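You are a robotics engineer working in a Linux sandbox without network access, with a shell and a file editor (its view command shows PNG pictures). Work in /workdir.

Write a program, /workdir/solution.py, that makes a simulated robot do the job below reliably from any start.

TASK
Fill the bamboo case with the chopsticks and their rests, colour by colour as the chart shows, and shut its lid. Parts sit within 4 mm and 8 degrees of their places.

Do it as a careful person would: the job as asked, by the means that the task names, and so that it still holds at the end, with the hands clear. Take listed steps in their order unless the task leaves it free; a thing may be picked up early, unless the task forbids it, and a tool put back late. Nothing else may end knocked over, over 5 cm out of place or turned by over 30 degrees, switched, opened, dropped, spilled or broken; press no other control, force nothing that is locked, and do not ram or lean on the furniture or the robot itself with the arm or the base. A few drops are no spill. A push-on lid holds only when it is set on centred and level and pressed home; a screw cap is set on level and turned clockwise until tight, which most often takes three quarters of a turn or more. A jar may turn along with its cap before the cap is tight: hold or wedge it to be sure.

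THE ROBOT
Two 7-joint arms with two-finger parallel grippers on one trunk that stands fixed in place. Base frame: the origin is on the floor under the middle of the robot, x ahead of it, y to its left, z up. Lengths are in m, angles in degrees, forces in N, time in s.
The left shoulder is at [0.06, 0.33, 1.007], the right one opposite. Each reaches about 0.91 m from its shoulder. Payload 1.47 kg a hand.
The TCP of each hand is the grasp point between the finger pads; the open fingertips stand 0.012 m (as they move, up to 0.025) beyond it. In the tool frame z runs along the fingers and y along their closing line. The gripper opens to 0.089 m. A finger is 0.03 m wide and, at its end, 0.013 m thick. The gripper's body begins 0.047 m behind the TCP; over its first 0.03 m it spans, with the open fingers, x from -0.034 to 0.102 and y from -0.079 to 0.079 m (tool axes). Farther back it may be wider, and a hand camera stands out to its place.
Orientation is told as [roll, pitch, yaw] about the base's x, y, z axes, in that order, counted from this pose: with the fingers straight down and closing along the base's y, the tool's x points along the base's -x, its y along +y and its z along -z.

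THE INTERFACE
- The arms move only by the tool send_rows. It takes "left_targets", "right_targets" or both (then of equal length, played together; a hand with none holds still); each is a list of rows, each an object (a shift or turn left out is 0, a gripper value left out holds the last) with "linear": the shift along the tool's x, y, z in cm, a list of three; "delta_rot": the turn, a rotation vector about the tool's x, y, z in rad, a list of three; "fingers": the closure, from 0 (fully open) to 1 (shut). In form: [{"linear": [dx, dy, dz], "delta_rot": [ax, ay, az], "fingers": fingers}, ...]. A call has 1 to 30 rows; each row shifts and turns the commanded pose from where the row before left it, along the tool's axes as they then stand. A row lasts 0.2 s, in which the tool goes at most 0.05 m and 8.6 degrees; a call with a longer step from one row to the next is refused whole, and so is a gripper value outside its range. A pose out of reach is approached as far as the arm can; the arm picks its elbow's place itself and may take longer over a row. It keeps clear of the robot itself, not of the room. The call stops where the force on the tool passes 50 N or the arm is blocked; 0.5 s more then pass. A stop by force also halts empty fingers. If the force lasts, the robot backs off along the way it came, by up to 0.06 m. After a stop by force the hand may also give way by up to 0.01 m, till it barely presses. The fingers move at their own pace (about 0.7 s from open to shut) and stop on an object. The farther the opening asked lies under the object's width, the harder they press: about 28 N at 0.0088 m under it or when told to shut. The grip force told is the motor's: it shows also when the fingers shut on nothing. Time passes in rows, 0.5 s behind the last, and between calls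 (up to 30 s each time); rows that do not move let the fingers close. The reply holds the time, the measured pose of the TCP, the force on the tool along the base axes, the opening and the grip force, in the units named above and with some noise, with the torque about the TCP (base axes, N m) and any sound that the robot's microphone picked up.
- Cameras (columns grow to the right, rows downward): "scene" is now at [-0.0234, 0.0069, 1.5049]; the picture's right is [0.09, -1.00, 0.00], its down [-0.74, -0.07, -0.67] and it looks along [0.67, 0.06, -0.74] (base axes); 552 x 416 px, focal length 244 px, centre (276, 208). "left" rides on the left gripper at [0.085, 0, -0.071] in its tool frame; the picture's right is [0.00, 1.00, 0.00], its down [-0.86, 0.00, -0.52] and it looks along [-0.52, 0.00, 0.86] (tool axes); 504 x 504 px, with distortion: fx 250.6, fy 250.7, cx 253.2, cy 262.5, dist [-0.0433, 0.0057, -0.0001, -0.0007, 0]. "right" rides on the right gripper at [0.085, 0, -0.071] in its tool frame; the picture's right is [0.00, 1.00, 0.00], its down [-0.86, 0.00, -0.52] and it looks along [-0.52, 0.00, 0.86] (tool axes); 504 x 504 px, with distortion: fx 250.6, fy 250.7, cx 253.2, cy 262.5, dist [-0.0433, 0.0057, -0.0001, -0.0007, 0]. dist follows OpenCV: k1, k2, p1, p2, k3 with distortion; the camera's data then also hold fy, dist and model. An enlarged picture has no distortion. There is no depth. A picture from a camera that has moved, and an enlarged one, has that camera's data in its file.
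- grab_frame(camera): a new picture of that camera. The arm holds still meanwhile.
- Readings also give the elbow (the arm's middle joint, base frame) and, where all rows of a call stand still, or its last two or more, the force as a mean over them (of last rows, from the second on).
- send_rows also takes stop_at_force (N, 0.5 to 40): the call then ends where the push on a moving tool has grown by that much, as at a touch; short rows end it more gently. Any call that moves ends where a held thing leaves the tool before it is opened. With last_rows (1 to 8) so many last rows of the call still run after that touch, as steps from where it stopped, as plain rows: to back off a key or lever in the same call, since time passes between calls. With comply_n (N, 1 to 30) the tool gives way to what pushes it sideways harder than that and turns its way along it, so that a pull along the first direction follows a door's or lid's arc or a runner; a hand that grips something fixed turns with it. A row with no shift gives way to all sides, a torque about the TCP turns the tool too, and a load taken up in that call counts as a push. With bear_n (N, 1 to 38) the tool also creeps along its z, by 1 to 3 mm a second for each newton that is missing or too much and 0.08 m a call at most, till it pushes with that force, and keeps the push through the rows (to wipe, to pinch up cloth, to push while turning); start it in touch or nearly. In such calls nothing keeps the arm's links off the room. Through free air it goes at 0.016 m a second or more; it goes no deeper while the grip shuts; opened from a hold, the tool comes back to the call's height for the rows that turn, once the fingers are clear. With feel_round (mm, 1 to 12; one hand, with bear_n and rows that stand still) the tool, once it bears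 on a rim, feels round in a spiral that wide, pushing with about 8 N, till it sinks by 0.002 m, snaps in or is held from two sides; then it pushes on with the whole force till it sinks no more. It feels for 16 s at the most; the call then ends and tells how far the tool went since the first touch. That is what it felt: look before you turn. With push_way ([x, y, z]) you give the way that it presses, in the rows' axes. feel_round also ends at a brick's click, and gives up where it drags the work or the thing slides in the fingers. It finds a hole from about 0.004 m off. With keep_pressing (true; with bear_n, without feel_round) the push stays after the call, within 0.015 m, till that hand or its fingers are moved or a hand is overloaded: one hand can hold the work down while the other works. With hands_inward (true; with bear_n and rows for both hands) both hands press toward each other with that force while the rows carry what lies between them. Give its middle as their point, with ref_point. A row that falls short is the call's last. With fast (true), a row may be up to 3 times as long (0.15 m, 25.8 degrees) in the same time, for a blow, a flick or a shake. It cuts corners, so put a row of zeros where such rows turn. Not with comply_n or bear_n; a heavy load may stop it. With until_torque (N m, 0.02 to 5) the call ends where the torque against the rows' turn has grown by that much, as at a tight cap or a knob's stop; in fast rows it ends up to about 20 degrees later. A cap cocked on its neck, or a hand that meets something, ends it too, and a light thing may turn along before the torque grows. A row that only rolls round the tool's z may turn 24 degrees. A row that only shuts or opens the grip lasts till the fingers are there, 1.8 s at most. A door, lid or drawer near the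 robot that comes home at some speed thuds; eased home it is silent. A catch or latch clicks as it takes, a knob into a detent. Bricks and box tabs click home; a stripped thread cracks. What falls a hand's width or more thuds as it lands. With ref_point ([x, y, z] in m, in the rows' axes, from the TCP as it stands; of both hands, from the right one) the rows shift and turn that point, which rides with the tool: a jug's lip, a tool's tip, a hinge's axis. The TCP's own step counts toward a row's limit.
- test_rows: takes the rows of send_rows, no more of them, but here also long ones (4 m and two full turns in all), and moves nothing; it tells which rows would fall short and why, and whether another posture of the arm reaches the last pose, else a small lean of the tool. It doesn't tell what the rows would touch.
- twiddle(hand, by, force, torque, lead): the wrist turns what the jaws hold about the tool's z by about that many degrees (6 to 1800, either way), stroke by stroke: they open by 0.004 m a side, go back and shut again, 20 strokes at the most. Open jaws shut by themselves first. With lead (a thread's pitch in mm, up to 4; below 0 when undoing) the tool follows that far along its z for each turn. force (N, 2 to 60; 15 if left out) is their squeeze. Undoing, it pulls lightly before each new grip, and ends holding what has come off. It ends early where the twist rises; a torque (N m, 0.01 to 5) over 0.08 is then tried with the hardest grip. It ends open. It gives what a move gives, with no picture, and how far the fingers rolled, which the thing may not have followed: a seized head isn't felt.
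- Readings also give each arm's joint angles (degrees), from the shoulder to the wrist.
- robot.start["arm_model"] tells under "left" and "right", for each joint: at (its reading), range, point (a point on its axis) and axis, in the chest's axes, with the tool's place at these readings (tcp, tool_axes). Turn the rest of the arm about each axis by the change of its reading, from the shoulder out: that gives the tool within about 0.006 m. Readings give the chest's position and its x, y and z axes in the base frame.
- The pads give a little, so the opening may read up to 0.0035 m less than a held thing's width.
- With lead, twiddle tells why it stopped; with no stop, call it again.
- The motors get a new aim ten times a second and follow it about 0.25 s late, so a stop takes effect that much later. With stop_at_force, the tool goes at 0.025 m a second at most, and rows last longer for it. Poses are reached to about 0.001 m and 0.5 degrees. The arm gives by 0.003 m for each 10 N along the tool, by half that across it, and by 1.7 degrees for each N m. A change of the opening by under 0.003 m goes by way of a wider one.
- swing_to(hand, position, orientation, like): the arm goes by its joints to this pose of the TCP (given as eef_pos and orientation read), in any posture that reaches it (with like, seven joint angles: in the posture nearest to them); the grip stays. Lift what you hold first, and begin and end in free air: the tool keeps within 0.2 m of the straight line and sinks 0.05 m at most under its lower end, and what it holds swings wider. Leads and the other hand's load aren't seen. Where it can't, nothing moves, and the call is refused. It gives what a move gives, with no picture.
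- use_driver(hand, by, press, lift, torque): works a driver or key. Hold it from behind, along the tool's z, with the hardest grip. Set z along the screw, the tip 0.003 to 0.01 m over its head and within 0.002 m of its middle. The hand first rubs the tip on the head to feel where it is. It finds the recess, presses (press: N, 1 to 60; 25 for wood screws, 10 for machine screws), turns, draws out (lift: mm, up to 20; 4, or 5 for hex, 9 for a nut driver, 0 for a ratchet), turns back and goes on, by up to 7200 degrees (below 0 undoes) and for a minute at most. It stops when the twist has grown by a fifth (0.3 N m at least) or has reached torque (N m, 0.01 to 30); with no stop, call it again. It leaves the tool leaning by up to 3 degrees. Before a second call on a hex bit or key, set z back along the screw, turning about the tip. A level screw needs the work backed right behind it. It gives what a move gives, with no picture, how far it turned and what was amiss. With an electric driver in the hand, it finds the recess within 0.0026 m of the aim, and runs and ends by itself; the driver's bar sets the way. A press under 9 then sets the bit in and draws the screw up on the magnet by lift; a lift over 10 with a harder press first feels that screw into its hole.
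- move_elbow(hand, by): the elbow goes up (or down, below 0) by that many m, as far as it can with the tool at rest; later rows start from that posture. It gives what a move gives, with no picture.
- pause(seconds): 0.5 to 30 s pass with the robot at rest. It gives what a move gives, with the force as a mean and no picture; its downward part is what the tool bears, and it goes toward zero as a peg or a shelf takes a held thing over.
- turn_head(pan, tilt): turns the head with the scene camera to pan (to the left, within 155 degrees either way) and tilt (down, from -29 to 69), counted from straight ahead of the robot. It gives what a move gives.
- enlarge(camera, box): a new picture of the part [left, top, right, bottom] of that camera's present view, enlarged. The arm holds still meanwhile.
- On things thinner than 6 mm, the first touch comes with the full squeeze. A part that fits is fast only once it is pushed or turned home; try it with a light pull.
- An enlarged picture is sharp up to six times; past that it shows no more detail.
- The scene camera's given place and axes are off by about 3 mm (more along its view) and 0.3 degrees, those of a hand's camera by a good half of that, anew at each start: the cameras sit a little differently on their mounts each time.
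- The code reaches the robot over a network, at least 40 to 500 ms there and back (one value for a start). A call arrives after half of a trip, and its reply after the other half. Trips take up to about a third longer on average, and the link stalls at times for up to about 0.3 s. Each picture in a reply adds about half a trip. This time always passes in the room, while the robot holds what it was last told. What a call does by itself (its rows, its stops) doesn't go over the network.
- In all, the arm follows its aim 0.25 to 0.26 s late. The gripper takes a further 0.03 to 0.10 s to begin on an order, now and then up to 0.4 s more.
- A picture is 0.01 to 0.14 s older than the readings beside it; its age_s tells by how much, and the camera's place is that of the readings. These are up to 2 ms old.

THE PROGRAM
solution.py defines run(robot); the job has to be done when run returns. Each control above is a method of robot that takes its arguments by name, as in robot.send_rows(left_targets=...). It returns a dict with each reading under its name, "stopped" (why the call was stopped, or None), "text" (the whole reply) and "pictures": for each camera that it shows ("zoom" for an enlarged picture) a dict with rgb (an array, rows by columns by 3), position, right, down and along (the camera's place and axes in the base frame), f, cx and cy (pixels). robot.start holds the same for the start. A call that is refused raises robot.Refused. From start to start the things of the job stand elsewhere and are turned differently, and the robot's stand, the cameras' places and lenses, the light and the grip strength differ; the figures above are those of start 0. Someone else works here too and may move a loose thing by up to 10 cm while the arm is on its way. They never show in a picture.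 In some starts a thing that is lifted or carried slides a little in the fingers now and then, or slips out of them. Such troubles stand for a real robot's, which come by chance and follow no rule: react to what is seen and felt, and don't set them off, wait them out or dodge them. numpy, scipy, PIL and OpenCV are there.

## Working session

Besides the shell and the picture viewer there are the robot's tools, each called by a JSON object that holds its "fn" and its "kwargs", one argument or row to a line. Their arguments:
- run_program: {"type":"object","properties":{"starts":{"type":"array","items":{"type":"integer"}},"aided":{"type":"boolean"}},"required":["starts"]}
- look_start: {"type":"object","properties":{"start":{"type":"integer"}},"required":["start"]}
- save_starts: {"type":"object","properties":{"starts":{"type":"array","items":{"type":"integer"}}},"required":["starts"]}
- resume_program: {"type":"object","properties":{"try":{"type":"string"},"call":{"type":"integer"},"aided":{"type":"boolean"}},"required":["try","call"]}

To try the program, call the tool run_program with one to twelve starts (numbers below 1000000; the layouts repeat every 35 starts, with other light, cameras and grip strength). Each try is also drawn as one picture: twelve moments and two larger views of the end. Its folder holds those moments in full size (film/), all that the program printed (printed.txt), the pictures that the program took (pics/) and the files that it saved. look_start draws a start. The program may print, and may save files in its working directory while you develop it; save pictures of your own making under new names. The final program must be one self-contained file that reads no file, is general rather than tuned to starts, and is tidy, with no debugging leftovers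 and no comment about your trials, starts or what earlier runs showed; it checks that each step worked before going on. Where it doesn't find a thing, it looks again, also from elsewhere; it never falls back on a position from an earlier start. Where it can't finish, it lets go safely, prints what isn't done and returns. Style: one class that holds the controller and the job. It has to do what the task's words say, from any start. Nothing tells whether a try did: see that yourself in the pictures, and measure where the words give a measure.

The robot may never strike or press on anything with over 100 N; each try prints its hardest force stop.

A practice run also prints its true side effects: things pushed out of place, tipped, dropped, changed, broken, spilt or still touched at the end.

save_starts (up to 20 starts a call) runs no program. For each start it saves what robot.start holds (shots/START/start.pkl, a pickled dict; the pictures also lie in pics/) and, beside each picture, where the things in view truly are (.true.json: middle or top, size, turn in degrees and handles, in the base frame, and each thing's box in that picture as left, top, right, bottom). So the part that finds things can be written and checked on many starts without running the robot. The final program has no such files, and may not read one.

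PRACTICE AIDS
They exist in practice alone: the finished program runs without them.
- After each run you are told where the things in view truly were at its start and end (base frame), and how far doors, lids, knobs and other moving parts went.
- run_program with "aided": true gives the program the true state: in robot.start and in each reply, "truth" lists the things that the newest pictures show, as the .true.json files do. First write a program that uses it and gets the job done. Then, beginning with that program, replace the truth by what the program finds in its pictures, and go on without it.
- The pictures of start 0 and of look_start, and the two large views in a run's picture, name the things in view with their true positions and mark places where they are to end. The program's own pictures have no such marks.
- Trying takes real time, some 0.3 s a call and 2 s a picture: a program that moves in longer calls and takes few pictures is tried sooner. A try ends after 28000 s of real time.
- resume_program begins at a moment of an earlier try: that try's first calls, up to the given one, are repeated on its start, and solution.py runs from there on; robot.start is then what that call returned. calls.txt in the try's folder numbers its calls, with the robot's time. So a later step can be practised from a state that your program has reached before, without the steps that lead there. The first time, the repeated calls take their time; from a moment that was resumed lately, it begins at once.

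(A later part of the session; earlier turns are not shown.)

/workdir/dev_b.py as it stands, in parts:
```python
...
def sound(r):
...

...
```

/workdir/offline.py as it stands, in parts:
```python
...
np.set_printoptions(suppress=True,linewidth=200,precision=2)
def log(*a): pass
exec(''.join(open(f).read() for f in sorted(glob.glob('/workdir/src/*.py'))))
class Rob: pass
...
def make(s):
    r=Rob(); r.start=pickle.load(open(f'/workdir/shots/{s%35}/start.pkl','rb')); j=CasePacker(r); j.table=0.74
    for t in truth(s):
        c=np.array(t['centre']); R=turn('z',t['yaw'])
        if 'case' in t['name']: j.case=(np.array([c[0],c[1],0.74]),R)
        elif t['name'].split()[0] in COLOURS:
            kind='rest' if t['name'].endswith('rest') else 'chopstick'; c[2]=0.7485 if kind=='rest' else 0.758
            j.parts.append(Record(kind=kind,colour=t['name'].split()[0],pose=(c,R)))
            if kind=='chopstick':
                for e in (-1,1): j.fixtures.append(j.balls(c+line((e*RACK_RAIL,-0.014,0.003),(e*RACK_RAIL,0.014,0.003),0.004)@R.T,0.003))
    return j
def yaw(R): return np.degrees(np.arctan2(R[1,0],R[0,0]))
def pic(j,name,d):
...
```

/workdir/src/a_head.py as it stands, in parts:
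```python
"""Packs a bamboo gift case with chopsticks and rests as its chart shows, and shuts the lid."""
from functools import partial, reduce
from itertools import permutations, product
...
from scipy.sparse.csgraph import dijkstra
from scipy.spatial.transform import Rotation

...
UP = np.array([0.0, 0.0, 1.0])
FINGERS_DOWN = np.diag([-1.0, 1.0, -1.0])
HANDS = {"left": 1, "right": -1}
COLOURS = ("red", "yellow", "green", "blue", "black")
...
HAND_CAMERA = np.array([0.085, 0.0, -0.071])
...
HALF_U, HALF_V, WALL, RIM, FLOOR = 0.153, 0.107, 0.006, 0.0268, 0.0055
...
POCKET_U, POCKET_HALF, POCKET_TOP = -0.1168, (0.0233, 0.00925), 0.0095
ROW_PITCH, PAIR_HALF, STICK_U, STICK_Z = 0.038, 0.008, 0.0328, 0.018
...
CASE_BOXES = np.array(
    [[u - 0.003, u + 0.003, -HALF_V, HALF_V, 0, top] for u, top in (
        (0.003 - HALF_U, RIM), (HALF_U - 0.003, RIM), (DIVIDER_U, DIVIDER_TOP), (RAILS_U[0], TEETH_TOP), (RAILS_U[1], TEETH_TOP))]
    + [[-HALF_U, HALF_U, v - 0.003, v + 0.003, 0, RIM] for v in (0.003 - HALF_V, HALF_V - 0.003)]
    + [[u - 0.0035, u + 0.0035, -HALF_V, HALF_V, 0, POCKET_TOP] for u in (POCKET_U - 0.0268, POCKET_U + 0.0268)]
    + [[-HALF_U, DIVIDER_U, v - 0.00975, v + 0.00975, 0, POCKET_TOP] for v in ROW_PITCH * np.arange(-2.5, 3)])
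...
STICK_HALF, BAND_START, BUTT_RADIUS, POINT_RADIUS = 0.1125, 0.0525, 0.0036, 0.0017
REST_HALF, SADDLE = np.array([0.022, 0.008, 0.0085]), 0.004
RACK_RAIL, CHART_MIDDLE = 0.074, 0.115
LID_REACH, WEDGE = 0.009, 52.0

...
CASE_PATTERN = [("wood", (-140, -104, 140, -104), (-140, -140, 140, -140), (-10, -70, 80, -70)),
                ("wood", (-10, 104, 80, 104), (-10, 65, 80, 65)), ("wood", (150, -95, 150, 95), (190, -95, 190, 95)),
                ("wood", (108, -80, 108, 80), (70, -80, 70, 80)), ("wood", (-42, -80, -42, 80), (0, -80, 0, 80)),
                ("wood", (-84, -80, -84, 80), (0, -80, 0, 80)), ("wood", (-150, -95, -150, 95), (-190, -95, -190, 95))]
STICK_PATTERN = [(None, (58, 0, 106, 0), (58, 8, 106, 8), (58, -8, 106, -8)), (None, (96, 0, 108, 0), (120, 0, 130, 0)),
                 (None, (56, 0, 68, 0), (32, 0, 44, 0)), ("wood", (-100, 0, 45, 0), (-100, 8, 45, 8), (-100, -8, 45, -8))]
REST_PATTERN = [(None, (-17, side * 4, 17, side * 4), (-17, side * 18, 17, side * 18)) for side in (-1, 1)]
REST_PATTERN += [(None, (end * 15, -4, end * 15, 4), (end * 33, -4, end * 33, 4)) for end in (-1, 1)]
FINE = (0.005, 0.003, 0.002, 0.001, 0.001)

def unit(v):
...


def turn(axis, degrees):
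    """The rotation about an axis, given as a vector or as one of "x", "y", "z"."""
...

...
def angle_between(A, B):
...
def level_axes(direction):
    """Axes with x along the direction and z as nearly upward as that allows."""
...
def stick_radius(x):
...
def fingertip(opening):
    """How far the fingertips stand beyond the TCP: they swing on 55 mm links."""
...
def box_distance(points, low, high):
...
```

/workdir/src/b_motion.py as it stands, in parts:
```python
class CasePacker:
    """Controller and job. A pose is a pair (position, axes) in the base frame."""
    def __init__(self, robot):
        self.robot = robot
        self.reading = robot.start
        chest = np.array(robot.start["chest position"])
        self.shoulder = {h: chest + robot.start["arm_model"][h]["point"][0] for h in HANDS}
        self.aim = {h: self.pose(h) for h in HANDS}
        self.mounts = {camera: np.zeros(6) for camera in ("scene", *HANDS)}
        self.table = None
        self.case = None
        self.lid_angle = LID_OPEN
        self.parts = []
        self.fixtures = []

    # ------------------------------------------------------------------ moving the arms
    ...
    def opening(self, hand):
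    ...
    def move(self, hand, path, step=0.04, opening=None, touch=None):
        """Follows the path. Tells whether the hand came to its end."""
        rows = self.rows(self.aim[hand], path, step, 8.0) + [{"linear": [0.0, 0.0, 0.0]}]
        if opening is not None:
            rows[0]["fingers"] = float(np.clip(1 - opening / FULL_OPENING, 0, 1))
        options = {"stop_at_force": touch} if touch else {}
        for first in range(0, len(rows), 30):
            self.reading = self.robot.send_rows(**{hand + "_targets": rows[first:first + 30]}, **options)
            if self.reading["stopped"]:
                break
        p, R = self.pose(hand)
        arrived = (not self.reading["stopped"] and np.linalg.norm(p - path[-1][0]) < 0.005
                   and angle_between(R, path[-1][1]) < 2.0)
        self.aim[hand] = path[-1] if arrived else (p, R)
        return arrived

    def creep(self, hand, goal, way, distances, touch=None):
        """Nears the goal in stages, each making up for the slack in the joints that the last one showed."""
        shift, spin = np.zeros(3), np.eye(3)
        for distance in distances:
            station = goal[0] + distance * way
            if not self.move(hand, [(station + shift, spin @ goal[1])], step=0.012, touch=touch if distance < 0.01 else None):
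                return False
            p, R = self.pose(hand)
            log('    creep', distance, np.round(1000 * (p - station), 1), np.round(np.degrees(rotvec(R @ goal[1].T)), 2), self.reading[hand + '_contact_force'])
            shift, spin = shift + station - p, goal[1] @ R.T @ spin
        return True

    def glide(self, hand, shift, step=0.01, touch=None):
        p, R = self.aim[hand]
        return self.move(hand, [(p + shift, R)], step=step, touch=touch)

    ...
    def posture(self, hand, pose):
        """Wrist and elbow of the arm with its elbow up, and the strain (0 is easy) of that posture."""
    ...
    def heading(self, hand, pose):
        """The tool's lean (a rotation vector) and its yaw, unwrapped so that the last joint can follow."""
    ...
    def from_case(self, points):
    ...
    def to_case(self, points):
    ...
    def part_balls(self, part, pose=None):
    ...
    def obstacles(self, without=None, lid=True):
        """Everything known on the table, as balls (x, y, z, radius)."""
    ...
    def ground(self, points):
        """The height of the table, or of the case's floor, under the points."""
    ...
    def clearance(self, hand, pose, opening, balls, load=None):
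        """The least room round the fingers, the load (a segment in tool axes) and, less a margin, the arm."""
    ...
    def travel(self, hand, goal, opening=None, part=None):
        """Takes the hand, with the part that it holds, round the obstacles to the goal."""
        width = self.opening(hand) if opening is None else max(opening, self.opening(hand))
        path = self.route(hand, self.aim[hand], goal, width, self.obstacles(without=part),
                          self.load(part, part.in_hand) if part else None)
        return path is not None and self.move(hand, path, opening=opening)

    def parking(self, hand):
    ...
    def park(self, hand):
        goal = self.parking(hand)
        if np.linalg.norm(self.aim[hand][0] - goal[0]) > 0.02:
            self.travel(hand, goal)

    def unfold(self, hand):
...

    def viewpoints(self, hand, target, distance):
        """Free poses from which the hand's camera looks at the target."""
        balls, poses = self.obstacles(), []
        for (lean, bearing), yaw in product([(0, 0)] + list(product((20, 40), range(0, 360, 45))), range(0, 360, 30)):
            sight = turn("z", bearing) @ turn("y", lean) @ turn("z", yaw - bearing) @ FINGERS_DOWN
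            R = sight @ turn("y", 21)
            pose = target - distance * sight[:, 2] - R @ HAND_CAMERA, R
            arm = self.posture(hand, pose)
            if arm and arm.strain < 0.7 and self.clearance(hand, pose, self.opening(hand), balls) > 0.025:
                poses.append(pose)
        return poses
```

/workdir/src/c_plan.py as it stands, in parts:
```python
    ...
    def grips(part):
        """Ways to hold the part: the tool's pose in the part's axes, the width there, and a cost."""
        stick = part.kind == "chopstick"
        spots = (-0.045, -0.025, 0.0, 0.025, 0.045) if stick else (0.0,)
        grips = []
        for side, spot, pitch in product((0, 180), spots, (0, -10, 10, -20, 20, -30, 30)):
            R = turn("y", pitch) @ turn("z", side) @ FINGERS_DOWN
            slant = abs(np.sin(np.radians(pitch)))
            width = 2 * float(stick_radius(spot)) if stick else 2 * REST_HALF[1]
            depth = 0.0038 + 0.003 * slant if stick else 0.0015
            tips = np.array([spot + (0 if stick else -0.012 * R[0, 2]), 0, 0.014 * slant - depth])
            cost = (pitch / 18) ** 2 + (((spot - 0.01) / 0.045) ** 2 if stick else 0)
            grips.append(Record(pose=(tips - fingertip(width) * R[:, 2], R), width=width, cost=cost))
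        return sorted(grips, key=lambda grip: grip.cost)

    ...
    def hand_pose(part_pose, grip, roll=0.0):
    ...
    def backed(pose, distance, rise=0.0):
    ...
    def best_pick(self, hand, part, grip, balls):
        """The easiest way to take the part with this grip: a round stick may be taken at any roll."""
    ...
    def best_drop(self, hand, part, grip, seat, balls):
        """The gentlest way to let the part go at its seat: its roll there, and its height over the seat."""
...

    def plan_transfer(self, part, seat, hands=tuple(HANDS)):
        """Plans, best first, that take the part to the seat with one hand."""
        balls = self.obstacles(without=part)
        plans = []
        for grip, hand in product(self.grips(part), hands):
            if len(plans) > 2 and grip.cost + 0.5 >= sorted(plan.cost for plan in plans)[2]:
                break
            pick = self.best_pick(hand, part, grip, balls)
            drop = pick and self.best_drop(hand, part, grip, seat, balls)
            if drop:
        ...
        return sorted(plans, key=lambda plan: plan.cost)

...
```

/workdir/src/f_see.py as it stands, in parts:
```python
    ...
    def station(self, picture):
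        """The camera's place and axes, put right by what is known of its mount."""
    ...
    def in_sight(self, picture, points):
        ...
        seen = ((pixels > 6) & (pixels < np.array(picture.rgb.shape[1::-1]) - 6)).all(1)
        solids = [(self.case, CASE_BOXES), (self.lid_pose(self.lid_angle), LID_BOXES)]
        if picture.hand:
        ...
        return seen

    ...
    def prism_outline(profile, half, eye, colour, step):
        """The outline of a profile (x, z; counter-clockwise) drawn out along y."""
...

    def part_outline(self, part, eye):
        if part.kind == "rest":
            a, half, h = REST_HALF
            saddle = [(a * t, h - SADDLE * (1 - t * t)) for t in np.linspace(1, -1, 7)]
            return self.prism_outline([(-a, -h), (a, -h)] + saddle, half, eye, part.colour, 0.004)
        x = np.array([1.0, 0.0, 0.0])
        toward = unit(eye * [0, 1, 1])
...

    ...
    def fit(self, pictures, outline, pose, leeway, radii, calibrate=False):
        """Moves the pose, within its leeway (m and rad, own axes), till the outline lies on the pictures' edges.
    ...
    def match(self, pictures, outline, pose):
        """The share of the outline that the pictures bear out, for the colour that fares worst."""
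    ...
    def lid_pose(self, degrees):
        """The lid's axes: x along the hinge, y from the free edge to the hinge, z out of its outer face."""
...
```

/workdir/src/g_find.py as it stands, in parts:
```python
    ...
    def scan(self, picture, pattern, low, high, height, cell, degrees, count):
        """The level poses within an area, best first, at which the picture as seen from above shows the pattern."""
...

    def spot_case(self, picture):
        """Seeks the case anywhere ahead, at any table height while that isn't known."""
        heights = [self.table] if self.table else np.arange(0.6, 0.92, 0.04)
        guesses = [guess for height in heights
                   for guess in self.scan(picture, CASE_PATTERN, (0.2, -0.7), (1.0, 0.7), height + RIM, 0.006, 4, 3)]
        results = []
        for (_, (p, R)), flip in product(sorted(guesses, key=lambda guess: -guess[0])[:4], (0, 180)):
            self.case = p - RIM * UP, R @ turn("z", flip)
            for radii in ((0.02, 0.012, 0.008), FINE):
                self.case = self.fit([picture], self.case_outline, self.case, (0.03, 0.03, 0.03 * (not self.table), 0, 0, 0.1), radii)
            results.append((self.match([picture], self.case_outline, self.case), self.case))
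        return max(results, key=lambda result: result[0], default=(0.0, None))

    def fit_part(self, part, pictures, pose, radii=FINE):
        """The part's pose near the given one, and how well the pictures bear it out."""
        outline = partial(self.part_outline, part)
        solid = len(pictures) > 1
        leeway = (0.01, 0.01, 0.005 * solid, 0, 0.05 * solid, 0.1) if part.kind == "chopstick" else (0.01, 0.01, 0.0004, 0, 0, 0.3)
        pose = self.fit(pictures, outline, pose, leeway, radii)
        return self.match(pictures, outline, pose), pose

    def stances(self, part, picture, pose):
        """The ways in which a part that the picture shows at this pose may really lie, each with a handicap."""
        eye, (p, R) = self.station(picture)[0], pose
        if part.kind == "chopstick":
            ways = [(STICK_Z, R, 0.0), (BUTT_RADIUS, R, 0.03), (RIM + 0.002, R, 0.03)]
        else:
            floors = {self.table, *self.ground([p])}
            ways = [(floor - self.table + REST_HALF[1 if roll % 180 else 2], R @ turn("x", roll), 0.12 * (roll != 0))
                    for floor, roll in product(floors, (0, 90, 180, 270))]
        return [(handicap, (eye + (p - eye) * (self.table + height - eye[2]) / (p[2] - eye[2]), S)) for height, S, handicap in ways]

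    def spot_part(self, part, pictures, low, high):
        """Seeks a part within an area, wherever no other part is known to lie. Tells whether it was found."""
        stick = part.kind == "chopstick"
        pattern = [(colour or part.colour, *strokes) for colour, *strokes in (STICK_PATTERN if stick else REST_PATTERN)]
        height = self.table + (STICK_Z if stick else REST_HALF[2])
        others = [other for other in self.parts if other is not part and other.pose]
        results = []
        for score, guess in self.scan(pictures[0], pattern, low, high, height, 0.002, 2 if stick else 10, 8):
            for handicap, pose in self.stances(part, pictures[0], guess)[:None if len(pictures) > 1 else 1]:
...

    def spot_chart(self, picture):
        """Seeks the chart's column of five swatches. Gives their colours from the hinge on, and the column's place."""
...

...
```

```bash
cd /workdir; python - <<'E'
import re
# ---------------- finding
s=open('src/g_find.py').read()
a=s.index("    def spot_case"); b=s.index("    def spot_chart")
new='''    def spot_case(self, picture):
        """Seeks the case anywhere ahead, at any table height while that isn't known. Tells whether it was found."""
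        heights = [self.table] if self.table else np.arange(0.6, 0.92, 0.04)
        guesses = [guess for height in heights
                   for guess in self.scan(picture, CASE_PATTERN, (0.2, -0.7), (1.0, 0.7), height + RIM, 0.006, 4, 3)]
        best = 0.45, self.case
        for (_, (p, R)), flip in product(sorted(guesses, key=lambda guess: -guess[0])[:4], (0, 180)):
            self.case = p - RIM * UP, R @ turn("z", flip)
            for radii in (COARSE, FINE):
                self.case = self.fit([picture], self.case_outline, self.case, (0.03, 0.03, 0 if self.table else 0.03, 0, 0, 0.1), radii)
            best = max(best, (self.match([picture], self.case_outline, self.case), self.case), key=lambda result: result[0])
        self.place_case(best[1])
        return best[0] > 0.45

    def track_case(self, pictures):
        """Follows the case through a small shift. Tells whether the pictures show it there."""
        for radii in (FINE[1:], COARSE + FINE):
            pose = self.fit(pictures, self.case_outline, self.case, (0.005, 0.005, 0, 0, 0, 0.03), radii)
            log('    case', np.round(1000 * self.to_case(pose[0]), 1), '%.2f' % angle_between(pose[1], self.case[1]), '%.2f' % self.match(pictures, self.case_outline, pose))
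            if self.match(pictures[-1:], self.case_outline, pose) > 0.6:
                self.place_case(pose)
                return True
        return False

    def place_case(self, pose):
        self.case = pose
        for slot in self.slots:
            if slot.part:
                slot.part.pose = self.seat(slot)

    def spot_lid(self, pictures):
        """Finds how far the lid stands open. Tells whether the pictures show it."""
        shares = {degrees: self.match(pictures, self.lid_outline, self.lid_pose(degrees)) for degrees in np.arange(0, 135, 0.75)}
        degrees = max(shares, key=shares.get)
        log('    lid', degrees, '%.2f' % shares[degrees], 'shut %.2f' % shares[0])
        if shares[degrees] > 0.35:
            self.lid_angle = degrees
        return shares[degrees] > 0.35

    def fit_part(self, part, pictures, pose, roll, radii=FINE):
        """The part's pose near the given one, and the share of its outline that the pictures bear out."""
        outline = partial(self.part_outline, part, roll)
        depth = len(pictures) > 1
        leeway = (0.01, 0.01, 0.005 * depth, 0, 0.05 * depth, 0.1) if part.kind == "chopstick" else (0.01, 0.01, 0.0005, 0, 0, 0.3)
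        pose = self.fit(pictures, outline, pose, leeway, radii)
        return Record(share=self.match(pictures, outline, pose), pose=pose, roll=roll)

    def best_stance(self, part, pictures, guess):
        """Tries the ways in which a part may lie that the first picture shows at the guess, the usual way first."""
        eye, (p, R) = self.station(pictures[0])[0], guess
        if part.kind == "chopstick":
            stances = [(self.table + height, 0) for height in (STICK_Z, BUTT_RADIUS, RIM + 0.002)]
        else:
            floors = [self.ground([p])[0]]
            floors += [self.table + height for height in (FLOOR, STICK_Z + BUTT_RADIUS) if floors[0] > self.table]
            stances = [(floor + REST_HALF[2], roll) for roll, floor in product((0, 90, 180, 270), floors)]
        best = None
        for height, roll in stances:
            pose = eye + (p - eye) * (height - eye[2]) / (p[2] - eye[2]), R
            result = self.fit_part(part, pictures, pose, roll, (0.007,) + FINE)
            result.share -= 0.08 * (roll != 0)
            best = result if best is None or result.share > best.share else best
            if best.share > 0.85 or best.share < 0.15 or len(pictures) == 1:
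                break
        return best

    def spot_part(self, part, pictures, low, high):
        """Seeks a part within an area, wherever no other part is known to lie. Tells whether it was found."""
        stick = part.kind == "chopstick"
        pattern = [(colour or part.colour, *strokes) for colour, *strokes in (STICK_PATTERN if stick else REST_PATTERN)]
        height = self.table + (STICK_Z if stick else REST_HALF[2])
        taken = [(other.kind, other.pose) for other in self.parts if other is not part and other.pose]
        taken += [(part.kind, pose) for pose in part.mirages]
        best = Record(share=0.5, pose=None, roll=0)
        for picture in pictures:
            for _, guess in self.scan(picture, pattern, low, high, height, 0.002, 2 if stick else 10, 8):
                if best.share < 0.7 and not any(self.coincide((part.kind, guess), other) for other in taken):
                    result = self.best_stance(part, [picture] + [other for other in pictures if other is not picture], guess)
                    log('      guess', part.colour, part.kind, np.round(result.pose[0], 3), '%.2f' % result.share, result.roll)
                    if result.share > best.share and not any(self.coincide((part.kind, result.pose), other) for other in taken):
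                        best = result
            if best.share > 0.62:
                break
        part.pose, part.roll = best.pose, best.roll
        return part.pose is not None

    @staticmethod
    def coincide(one, other):
        """Whether the coloured pieces of two parts, each given as its kind and pose, are the same piece."""
        a, b = (p + (kind == "chopstick") * (BAND_START + STICK_HALF) / 2 * R[:, 0] for kind, (p, R) in (one, other))
        along, across, _ = abs((a - b) @ level_axes(other[1][1][:, 0]))
        return along < 0.025 and across < (0.007 if one[0] == other[0] == "chopstick" else 0.011)

'''
s=s[:a]+new+s[b:]
open('src/g_find.py','w').write(s)

s=open('src/f_see.py').read()
s=s.replace('''    def part_outline(self, part, eye):
''','''    def part_outline(self, part, roll, eye):
''').replace('''            return self.prism_outline([(-a, -h), (a, -h)] + saddle, half, eye, part.colour, 0.004)
''','''            R = turn("x", roll)
            return [(points @ R.T, R @ along, R @ outward, colour) for points, along, outward, colour
                    in self.prism_outline([(-a, -h), (a, -h)] + saddle, half, eye @ R, part.colour, 0.004)]
''').replace("a, half, h = REST_HALF\n","a, half, h = REST_HALF - 0.0002\n")
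s=s.replace('''        solids = [(self.case, CASE_BOXES),''','''        seen &= np.linalg.norm(points - eye, axis=1) < 0.0025 * picture.focal[0]
        solids = [(self.case, CASE_BOXES),''')
open('src/f_see.py','w').write(s)

s=open('src/a_head.py').read()
s=s.replace("FINE = (0.005, 0.003, 0.002, 0.001, 0.001)","COARSE, FINE = (0.02, 0.012, 0.008), (0.005, 0.003, 0.002, 0.001, 0.001)")
open('src/a_head.py','w').write(s)

s=open('src/b_motion.py').read()
s=s.replace('''        self.parts = []
        self.fixtures = []
''','''        self.far_edge = None
        self.fixtures = []
        self.vacated = []
        self.slots = []
        self.parts = [Record(kind=kind, colour=colour, pose=None, roll=0, in_hand=None, mirages=[])
                      for kind, colour in product(("chopstick", "chopstick", "rest"), COLOURS)]
''')
a=s.index("    def creep"); b=s.index("    def glide")
s=s[:a]+'''    def creep(self, hand, goal, way, touch):
        """Nears the goal along a line, making up for the arm's sag, till it touches. Gives the way still to go."""
        p, R = goal
        if self.move(hand, [(p + 0.028 * way, R), (p + 0.014 * way, R)], step=0.012):
            sag = self.pose(hand)[0] - self.aim[hand][0]
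            log('    sag', np.round(1000 * sag, 1))
            self.move(hand, [(p - 0.7 * sag * (abs(sag) > 0.0005), R)], step=0.004, touch=touch)
        log('    creep', np.round(1000 * (self.pose(hand)[0] - p), 1), self.reading[hand + '_contact_force'], bool(self.reading['stopped']))
        return (self.pose(hand)[0] - p) @ way

'''+s[b:]
a=s.index("    def viewpoints")
s=s[:a]+'''    def viewpoints(self, hand, target, distance, leans):
        """Free poses from which the hand's camera looks at the target."""
        balls, poses = self.obstacles(), []
        for (lean, bearing), yaw in product([(0, 0)] + list(product(leans, range(0, 360, 45))), range(0, 360, 30)):
            sight = turn("z", bearing) @ turn("y", lean) @ turn("z", yaw - bearing) @ FINGERS_DOWN
            R = sight @ turn("y", 21)
            pose = target - distance * sight[:, 2] - R @ HAND_CAMERA, R
            arm = self.posture(hand, pose)
            if arm and arm.strain < 0.7 and self.clearance(hand, pose, self.opening(hand), balls) > 0.03:
                poses.append(Record(pose=pose, eye=target - distance * sight[:, 2], yaw=self.heading(hand, pose)[1], lean=lean))
        return poses
'''
s=s.replace('''        if np.linalg.norm(self.aim[hand][0] - goal[0]) > 0.02:
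            self.travel(hand, goal)
''','''        if np.linalg.norm(self.aim[hand][0] - goal[0]) > 0.02 and self.travel(hand, goal):
            droop = self.posture(hand, goal).elbow[2] - self.reading[hand + "_elbow"][2]
            log('    parked', hand, self.reading[hand + '_joint angles'], '%.3f' % droop)
            if droop > 0.02:
                self.reading = self.robot.move_elbow(hand=hand, by=float(droop))
        return np.linalg.norm(self.aim[hand][0] - goal[0]) <= 0.02
''')
s=s.replace('''        width = self.opening(hand) if opening is None''','''        for other in HANDS:
            if other != hand and goal[0][2] < self.parking(hand)[0][2] + 1 and not np.allclose(goal[0], self.parking(hand)[0]):
                self.park(other)
        width = self.opening(hand) if opening is None''')
s=s.replace('''        return path is not None and self.move(hand, path, opening=opening)
''','''        if path is None: log('    NO ROUTE', hand, self.aim[hand][0], goal[0])
        return path is not None and self.move(hand, path, opening=opening)
''')
s=s.replace('''        self.aim[hand] = path[-1] if arrived else (p, R)
''','''        if not arrived and not touch: log('    MOVE FAILED', hand, self.reading['stopped'], np.round(1000 * (p - path[-1][0]), 1), '%.1f' % angle_between(R, path[-1][1]), self.reading[hand + '_joint angles'], self.reading[hand + '_contact_force'])
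        if sound(self.reading): log('    SOUND', sound(self.reading))
        self.aim[hand] = path[-1] if arrived else (p, R)
''')
open('src/b_motion.py','w').write(s)

s=open('src/c_plan.py').read()
a=s.index("    def plan_transfer")
s=s[:a]+'''    def plan_transfer(self, part, seat, enough=0.0):
        """The best plan, or the first that is good enough, to take the part to the seat with one hand."""
        balls = self.obstacles(without=part)
        there = self.part_balls(part, seat)
        for other in self.parts:
            if other is not part and other.pose and cdist(there[:, :3], self.part_balls(other)[:, :3]).min() < 0.005:
                return None
        best = None
        for grip, hand in product(self.grips(part), HANDS):
            if best and best.cost < max(grip.cost + 0.5, enough):
                break
            pick = self.best_pick(hand, part, grip, balls)
            drop = pick and self.best_drop(hand, part, grip, seat, balls)
            if drop:
                cost = grip.cost + pick.cost + drop.cost + 1.5 * part.failures[hand, grip.name]
                if best is None or cost < best.cost:
                    best = Record(part=part, hand=hand, grip=grip, pick=pick, seat=seat, drop=drop, cost=cost)
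        return best

    def plan_righting(self, part):
        """A plan that takes a toppled rest by its ends and gives it most of a quarter turn toward upright."""
        p, R = part.pose
        balls = self.obstacles(without=part)
        width = 2 * REST_HALF[0]
        senses = {90: (-1,), 180: (-1, 1), 270: (1,)}[part.roll]
        for (swing, lean), sense, side, hand in product(((80, 40), (80, 25), (80, 55), (65, 20), (65, 45), (65, 5), (65, 60)),
                                                        senses, (90, -90), HANDS):
            S = turn("x", -sense * lean) @ turn("z", side) @ FINGERS_DOWN
            tips = -0.0035 * S[:, 2] + 0.009 * np.sin(np.radians(lean)) * UP
            grip = Record(pose=(tips - fingertip(width) * S[:, 2], S), width=width, name="ends")
            drop = Record(pose=(p + 0.004 * UP, R @ turn("x", sense * swing)), roll=0)
            poses = [self.backed(self.hand_pose(pose, grip), distance) for pose in (part.pose, drop.pose) for distance in (0, 0.06)]
            if all(self.clearance(hand, pose, width + 0.008, balls) > 0.001 for pose in poses):
                return Record(part=part, hand=hand, grip=grip, pick=Record(roll=0, opening=width + 0.008), seat=None, drop=drop, cost=9)
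        return None

    def stopovers(self, part):
        """Free places where a part may be set down on its way."""
        empty = [slot for slot in self.slots[::-1] if not slot.part]
        places = [self.seat(slot) for slot in empty if slot.kind == part.kind and not part.roll]
        if part.kind == "rest":
            floor = [self.from_case([u, slot.v, FLOOR + REST_HALF[2]]) for slot in empty if slot.kind == "rest" for u in (0.0, 0.06)]
            places = [(p, turn("z", yaw)) for p in self.vacated + floor for yaw in (0, 90, 45, 135)] + places
        return places + [pose for pose in self.racked if part.kind == "chopstick"]

    def plan_next(self, part, seat):
        """The next step that brings the part nearer to its seat: straight there, upright, or to a stopover."""
        def onward(part, enough):
            return self.plan_righting(part) if part.roll else self.plan_transfer(part, seat, enough)

        plan, here = onward(part, 0.0), part.pose
        for stop in [] if plan else self.stopovers(part):
            first = self.plan_transfer(part, stop, 99)
            part.pose = stop
            possible = first and onward(part, 99)
            part.pose = here
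            if possible:
                return self.plan_transfer(part, stop)
        return plan

    def seat(self, slot):
        place = (STICK_U, slot.v, STICK_Z) if slot.kind == "chopstick" else (POCKET_U, slot.v, FLOOR + REST_HALF[2])
        return self.from_case(place), self.case[1]
'''
s=s.replace("width=width, cost=cost))\n        return sorted(grips","width=width, cost=cost, name=(side, spot)))\n        return sorted(grips")
open('src/c_plan.py','w').write(s)
s=open('src/b_motion.py').read()
s=s.replace("in_hand=None, mirages=[])","in_hand=None, mirages=[], failures=Counter())").replace("        self.vacated = []\n","        self.vacated = []\n        self.racked = []\n")
open('src/b_motion.py','w').write(s)
s=open('src/a_head.py').read()
s=s.replace("from functools","from collections import Counter\nfrom functools").replace("from scipy.spatial.transform","from scipy.spatial.distance import cdist\nfrom scipy.spatial.transform")
open('src/a_head.py','w').write(s)

s=open('offline.py').read()
s=s.replace("j=CasePacker(r); j.table=0.74","j=CasePacker(r); j.table=0.74; j.parts=[]").replace("pose=(c,R)))","pose=(c,R),roll=0,mirages=[],failures=Counter()))").replace("def log(*a): pass","def log(*a): pass\ndef sound(r): return []")
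s=s.replace("    return j\n","""    j.slots=[Record(kind=k,colour=c,v=(2-r)*ROW_PITCH+sd*PAIR_HALF,part=None) for r,c in enumerate(COLOURS) for k,sd in (('chopstick',1),('chopstick',-1),('rest',0))]
    return j
""",1)
open('offline.py','w').write(s)
E
cat > t_plan.py <<'E'
from offline import *
for s in [int(a) for a in sys.argv[1:]]:
    j=make(s); t0=time.time(); o=[]
    for slot in j.slots:
        for it in range(3):
            seat=j.seat(slot); seated=[x.part for x in j.slots]
            P=[j.plan_next(p,seat) for p in j.parts if (p.kind,p.colour)==(slot.kind,slot.colour) and not any(p is q for q in seated)]
            P=[p for p in P if p]
            if not P: o.append('NONE:%s%s'%(slot.colour,slot.kind[0])); break
            p=min(P,key=lambda p:p.cost+20*(p.seat is not seat))
            old=p.part.pose
            (j.vacated.append(old[0]) if slot.kind=='rest' else j.racked.append(old)) if it==0 else 0
            p.part.pose=p.seat
            o.append('%s%s%.0f'%('' if p.seat is seat else 'via%s'%np.round(j.to_case(p.seat[0])[:2],2),p.hand[0],p.cost))
            if p.seat is seat: slot.part=p.part; break
    print(s,'%.0fs'%(time.time()-t0),' '.join(o),flush=True)
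E
(python t_plan.py 0 5 8 26 > o1.txt 2>&1 &  python t_plan.py 6 19 34 3 > o2.txt 2>&1; wait); cat o1.txt o2.txt
```

```text
0 16s l2 r3 l7 l1 r3 l0 r1 l3 via[ 0.1  -0.15]r0 l0 l1 r3 l0 l1 r8 l0
5 126s l2 l4 l7 l3 l6 l0 l1 l4 l0 l2 NONE:bluec NONE:bluer l2 l8 l0
8 215s l2 via[ 0.03 -0.07]r4 l3 l7 l4 via[ 0.03 -0.07]r3 l3 l0 l1 via[ 0.03 -0.07]r3 l3 r3 via[ 0.03 -0.07]r4 l1 NONE:bluec via[-0.03 -0.29]l3 l0 l2 NONE:blackc l0
26 24s l1 r4 l7 l1 r4 l0 l1 r4 l0 r1 l5 NONE:bluer l1 r8 r0
6 15s r2 l3 l7 r1 l3 l1 r1 l3 r9 r1 l3 l0 r1 l7 l1
19 43s l2 l4 via[-0.   -0.08]r13 l11 l1 l3 l0 l1 l3 l0 l1 l4 l0 l2 l8 l3
34 141s l1 l7 l7 l4 l10 l1 l1 via[ 0.03 -0.07]r5 l3 l0 l3 NONE:bluec l1 l2 l9 l0
3 33s l1 r3 l7 l1 r3 l0 l1 r3 l0 l1 r3 l0 l1 r7 l0
```

```bash
cd /workdir; cat > t_gap.py <<'E'
from offline import *
def prep(s,col):
    j=make(s)
    for slot in j.slots:
        if slot.colour==col: break
        p=[p for p in j.parts if (p.kind,p.colour)==(slot.kind,slot.colour) and not any(p is x.part for x in j.slots)][0]; slot.part=p; p.pose=j.seat(slot)
    return j
if __name__=='__main__':
  for s,col,kind in ((5,'blue','chopstick'),(5,'blue','rest'),(8,'blue','chopstick'),(8,'black','chopstick'),(26,'blue','rest'),(34,'blue','chopstick')):
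    j=prep(s,col)
    for p in j.parts:
        if (p.kind,p.colour)!=(kind,col): continue
        balls=j.obstacles(without=p); res=[]
        print(s,col,kind,p.pose[0],'%.0f'%yaw(p.pose[1]),'in case',np.round(1000*j.to_case(p.pose[0])),'%.0f'%(yaw(p.pose[1])-yaw(j.case[1])))
        st=kind=='chopstick'
        for hand,side,spot,pitch,roll in product(HANDS,(0,180),(-.098,-.045,0,.045,.098) if st else (0,),range(-50,51,10),range(-48,49,8) if st else range(-30,31,6)):
            R=turn('y',pitch)@turn('z',side)@FINGERS_DOWN; slant=abs(np.sin(np.radians(pitch))); w=2*float(stick_radius(spot)) if st else 0.016
            depth=0.0038+0.003*slant if st else 0.0015
            g=Record(pose=(np.array([spot+(0 if st else -0.012*R[0,2]),0,0.014*slant-depth])-fingertip(w)*R[:,2],R))
            pose=j.hand_pose(p.pose,g,roll); op=w+(0.005 if st else 0.006+0.017*abs(np.sin(np.radians(roll))))
            c=j.clearance(hand,pose,op,balls)
            if c>-0.01: c=min(c,j.clearance(hand,j.backed(pose,0.05),op,balls),j.clearance(hand,j.backed(pose,0,0.008),op,balls))
            res.append((round(c*1000,1),hand,side,spot,pitch,roll))
        res.sort(reverse=True); good=[r for r in res if r[0]>1]
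        print('   ',len(good),sorted(good,key=lambda r:abs(r[3])*300+abs(r[4])+abs(r[5]))[:5] or res[:3])
E
python t_gap.py
```

```text
5 blue chopstick [0.7  0.45 0.76] 0 in case [ 11. 187.  18.] 9
    0 [(np.float64(-2.9), 'left', 180, 0, 0, -32), (np.float64(-2.9), 'left', 0, 0, 0, -32), (np.float64(-3.2), 'left', 180, -0.045, 0, -32)]
5 blue chopstick [ 0.7  -0.01  0.76] 180 in case [  82. -263.   18.] 189
    378 [(np.float64(9.0), 'right', 0, 0, 0, -8), (np.float64(7.1), 'left', 180, 0, 0, 8), (np.float64(7.1), 'left', 0, 0, 0, 8), (np.float64(8.2), 'right', 180, 0, 10, 0), (np.float64(8.2), 'right', 0, 0, 10, 0)]
5 blue rest [0.53 0.45 0.75] 26 in case [-162.  158.    9.] 35
    0 [(np.float64(0.4), 'left', 180, 0, -40, 12), (np.float64(-2.2), 'left', 180, 0, -50, 18), (np.float64(-3.5), 'left', 0, 0, -40, 12)]
8 blue chopstick [0.75 0.35 0.76] 0 in case [-37. 199.  18.] 19
    0 [(np.float64(-4.1), 'left', 180, -0.098, -40, -40), (np.float64(-4.4), 'left', 180, -0.045, 0, -32), (np.float64(-4.4), 'left', 0, -0.045, 0, -32)]
8 blue chopstick [ 0.75 -0.11  0.76] 180 in case [ 112. -232.   18.] 199
    264 [(np.float64(8.2), 'right', 0, 0, 10, 0), (np.float64(7.4), 'right', 0, 0.045, 0, 0), (np.float64(8.8), 'right', 0, 0, 0, -16), (np.float64(8.9), 'right', 0, 0, 10, -8), (np.float64(6.8), 'right', 180, 0, 10, 8)]
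8 black chopstick [0.75 0.41 0.76] 0 in case [-55. 252.  18.] 19
    57 [(np.float64(10.9), 'left', 180, 0, 0, -16), (np.float64(8.5), 'left', 180, 0, -10, -24), (np.float64(8.5), 'left', 0, 0, -10, -24), (np.float64(9.2), 'left', 180, -0.045, 0, -24), (np.float64(9.2), 'left', 0, -0.045, 0, -24)]
8 black chopstick [ 0.75 -0.08  0.76] 180 in case [ 103. -206.   18.] 199
    307 [(np.float64(14.4), 'right', 180, 0, 10, 0), (np.float64(14.4), 'right', 0, 0, 10, 0), (np.float64(10.5), 'right', 0, 0.045, 0, 0), (np.float64(10.9), 'right', 0, 0, 0, -16), (np.float64(12.3), 'right', 180, 0, 10, 8)]
26 blue rest [0.54 0.23 0.75] -126 in case [-171.  149.    9.] -113
    3 [(np.float64(1.7), 'left', 0, 0, 40, 6), (np.float64(2.8), 'left', 0, 0, 40, 12), (np.float64(4.0), 'left', 0, 0, 50, 6)]
34 blue chopstick [0.7  0.4  0.76] 0 in case [ -1. 177.  18.] 6
    0 [(np.float64(-4.5), 'left', 180, 0, 0, -32), (np.float64(-4.5), 'left', 0, 0, 0, -32), (np.float64(-7.2), 'left', 180, -0.098, -10, -40)]
34 blue chopstick [ 0.7  -0.06  0.76] 180 in case [  46. -277.   18.] 186
    369 [(np.float64(8.3), 'right', 180, 0, 0, 0), (np.float64(8.3), 'right', 0, 0, 0, 0), (np.float64(9.0), 'right', 0, 0, 0, -8), (np.float64(8.2), 'right', 180, 0, 10, 0), (np.float64(8.2), 'right', 0, 0, 10, 0)]
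```

```bash
cd /workdir; python - <<'E'
s=open('src/c_plan.py').read()
a=s.index("    def plan_transfer"); b=s.index("    def plan_righting")
s=s[:a]+'''    def plan_transfer(self, part, seat, picks, enough=0.0):
        """The best plan, or the first that is good enough, to take the part to the seat with one hand.
        picks keeps what is known of the ways to take the part where it lies."""
        balls = self.obstacles(without=part)
        there = self.part_balls(part, seat)
        for other in self.parts:
            if other is not part and other.pose and cdist(there[:, :3], self.part_balls(other)[:, :3]).min() < 0.005:
                return None
        best = None
        for index, (grip, hand) in enumerate(product(self.grips(part), HANDS)):
            if best and best.cost < max(grip.cost + 0.5, enough):
                break
            if index not in picks:
                picks[index] = self.best_pick(hand, part, grip, balls)
            drop = picks[index] and self.best_drop(hand, part, grip, seat, balls)
            if drop:
                cost = grip.cost + picks[index].cost + drop.cost + 1.5 * part.failures[hand, grip.name]
                if best is None or cost < best.cost:
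                    best = Record(part=part, hand=hand, grip=grip, pick=picks[index], seat=seat, drop=drop, cost=cost)
        return best

'''+s[b:]
a=s.index("    def plan_next"); b=s.index("    def seat")
s=s[:a]+'''    def plan_next(self, part, seat):
        """The next step that brings the part nearer to its seat: straight there, upright, or to a stopover."""
        def onward(picks, enough):
            return self.plan_righting(part) if part.roll else self.plan_transfer(part, seat, picks, enough)

        picks, here = {}, part.pose
        plan = onward(picks, 0.0)
        for stop in [] if plan else self.stopovers(part):
            first = self.plan_transfer(part, stop, picks, np.inf)
            part.pose = stop
            possible = first and onward({}, np.inf)
            part.pose = here
            if possible:
                return self.plan_transfer(part, stop, picks)
        return plan

    def plan_room(self, part, slot):
        """A small slide of the case over free table after which the part can be brought to its slot, or None."""
        p, R = here = self.case
        seated = [slot.part for slot in self.slots]
        things = np.vstack(self.fixtures + [self.part_balls(other) for other in self.parts if other.pose and other not in seated])
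        for way in (0, -1, 0), (1, -1, 0), (-1, -1, 0), (1, 0, 0), (-1, 0, 0):
            shift = SLIDE * R @ unit(way)
            self.place_case((p + shift, R))
            ahead = (things[:, :3] - p) @ R @ way > 0
            gaps = box_distance(self.to_case(things[ahead, :3]), *np.array([[-HALF_U, -HALF_V, -1], [HALF_U, HALF_V, RIM]]))
            possible = gaps.min(initial=1) > 0.015 and self.plan_next(part, self.seat(slot))
            self.place_case(here)
            if possible:
                return shift
        return None

'''+s[b:]
open('src/c_plan.py','w').write(s)
s=open('src/a_head.py').read()
s=s.replace("LID_REACH, WEDGE = 0.009, 52.0","LID_REACH, WEDGE, SLIDE = 0.009, 52.0, 0.038")
open('src/a_head.py','w').write(s)
s=open('src/b_motion.py').read()
s=s.replace("self.parts = [Record(kind=kind, colour=colour,","self.parts = [Record(number=number, kind=kind, colour=colour,").replace("for kind, colour in product((\"chopstick\", \"chopstick\", \"rest\"), COLOURS)]","for number, (kind, colour) in enumerate(product((\"chopstick\", \"chopstick\", \"rest\"), COLOURS))]")
open('src/b_motion.py','w').write(s)
s=open('offline.py').read()
s=s.replace("j.parts.append(Record(kind","j.parts.append(Record(number=len(j.parts),kind")
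open('offline.py','w').write(s)
s=open('t_plan.py').read()
s=s.replace("if not P: o.append('NONE:%s%s'%(slot.colour,slot.kind[0])); break","""if not P:
                sh=j.plan_room([p for p in j.parts if (p.kind,p.colour)==(slot.kind,slot.colour) and p not in seated][0],slot)
                if sh is not None: o.append('SLIDE%s'%(sh@j.case[1]*100)[:2].round()); j.place_case((j.case[0]+sh,j.case[1])); continue
                o.append('NONE:%s%s'%(slot.colour,slot.kind[0])); break""").replace("p=min(P,key=lambda p:p.cost+20*(p.seat is not seat))","p=max(P,key=lambda p:p.cost+20*(p.seat is not seat)+100*(it>0 and p.part is last)); last=p.part").replace("o=[]","o=[]; last=None").replace("range(3)","range(4)")
open('t_plan.py','w').write(s)
E
(python t_plan.py 0 5 8 26 > o1.txt 2>&1 &  python t_plan.py 6 19 34 3 > o2.txt 2>&1; wait); cat o1.txt o2.txt
```

```text
0 17s r2 l3 l7 r1 l3 l0 l1 r3 via[ 0.1  -0.15]r0 l0 r1 l3 l0 r1 l7 l0
5 54s l3 l3 l7 l4 l5 l0 l2 l3 l0 l2 SLIDE[ 0. -4.] l4 SLIDE[ 0. -4.] l3 l2 l7 l0
8 57s via[ 0.03 -0.07]r4 l2 l4 l7 via[ 0.03 -0.07]r3 l1 l6 l0 via[ 0.03 -0.07]r3 l1 l3 r3 via[ 0.03 -0.07]r4 l1 SLIDE[ 0. -4.] l7 l1 r3 l8 l0
26 24s r3 l3 l7 r2 l3 l0 r2 l3 l0 l2 r4 SLIDE[4. 0.] r1 r2 l8 r0
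6 17s l2 r3 l7 l1 r3 l1 l1 r3 r9 l1 r3 l0 l1 r8 l1
19 58s l2 l3 via[-0.   -0.08]r13 l11 l1 l3 l0 l1 l3 l0 l2 l3 l0 l2 l8 l3
34 51s l5 l3 l7 l5 l6 l1 via[ 0.03 -0.07]r5 l1 l3 l0 l3 SLIDE[ 0. -4.] l7 l1 l3 l7 l0
3 25s r1 l3 l7 r1 l3 l0 r1 l4 l0 l1 r3 l0 r1 l7 l0
```

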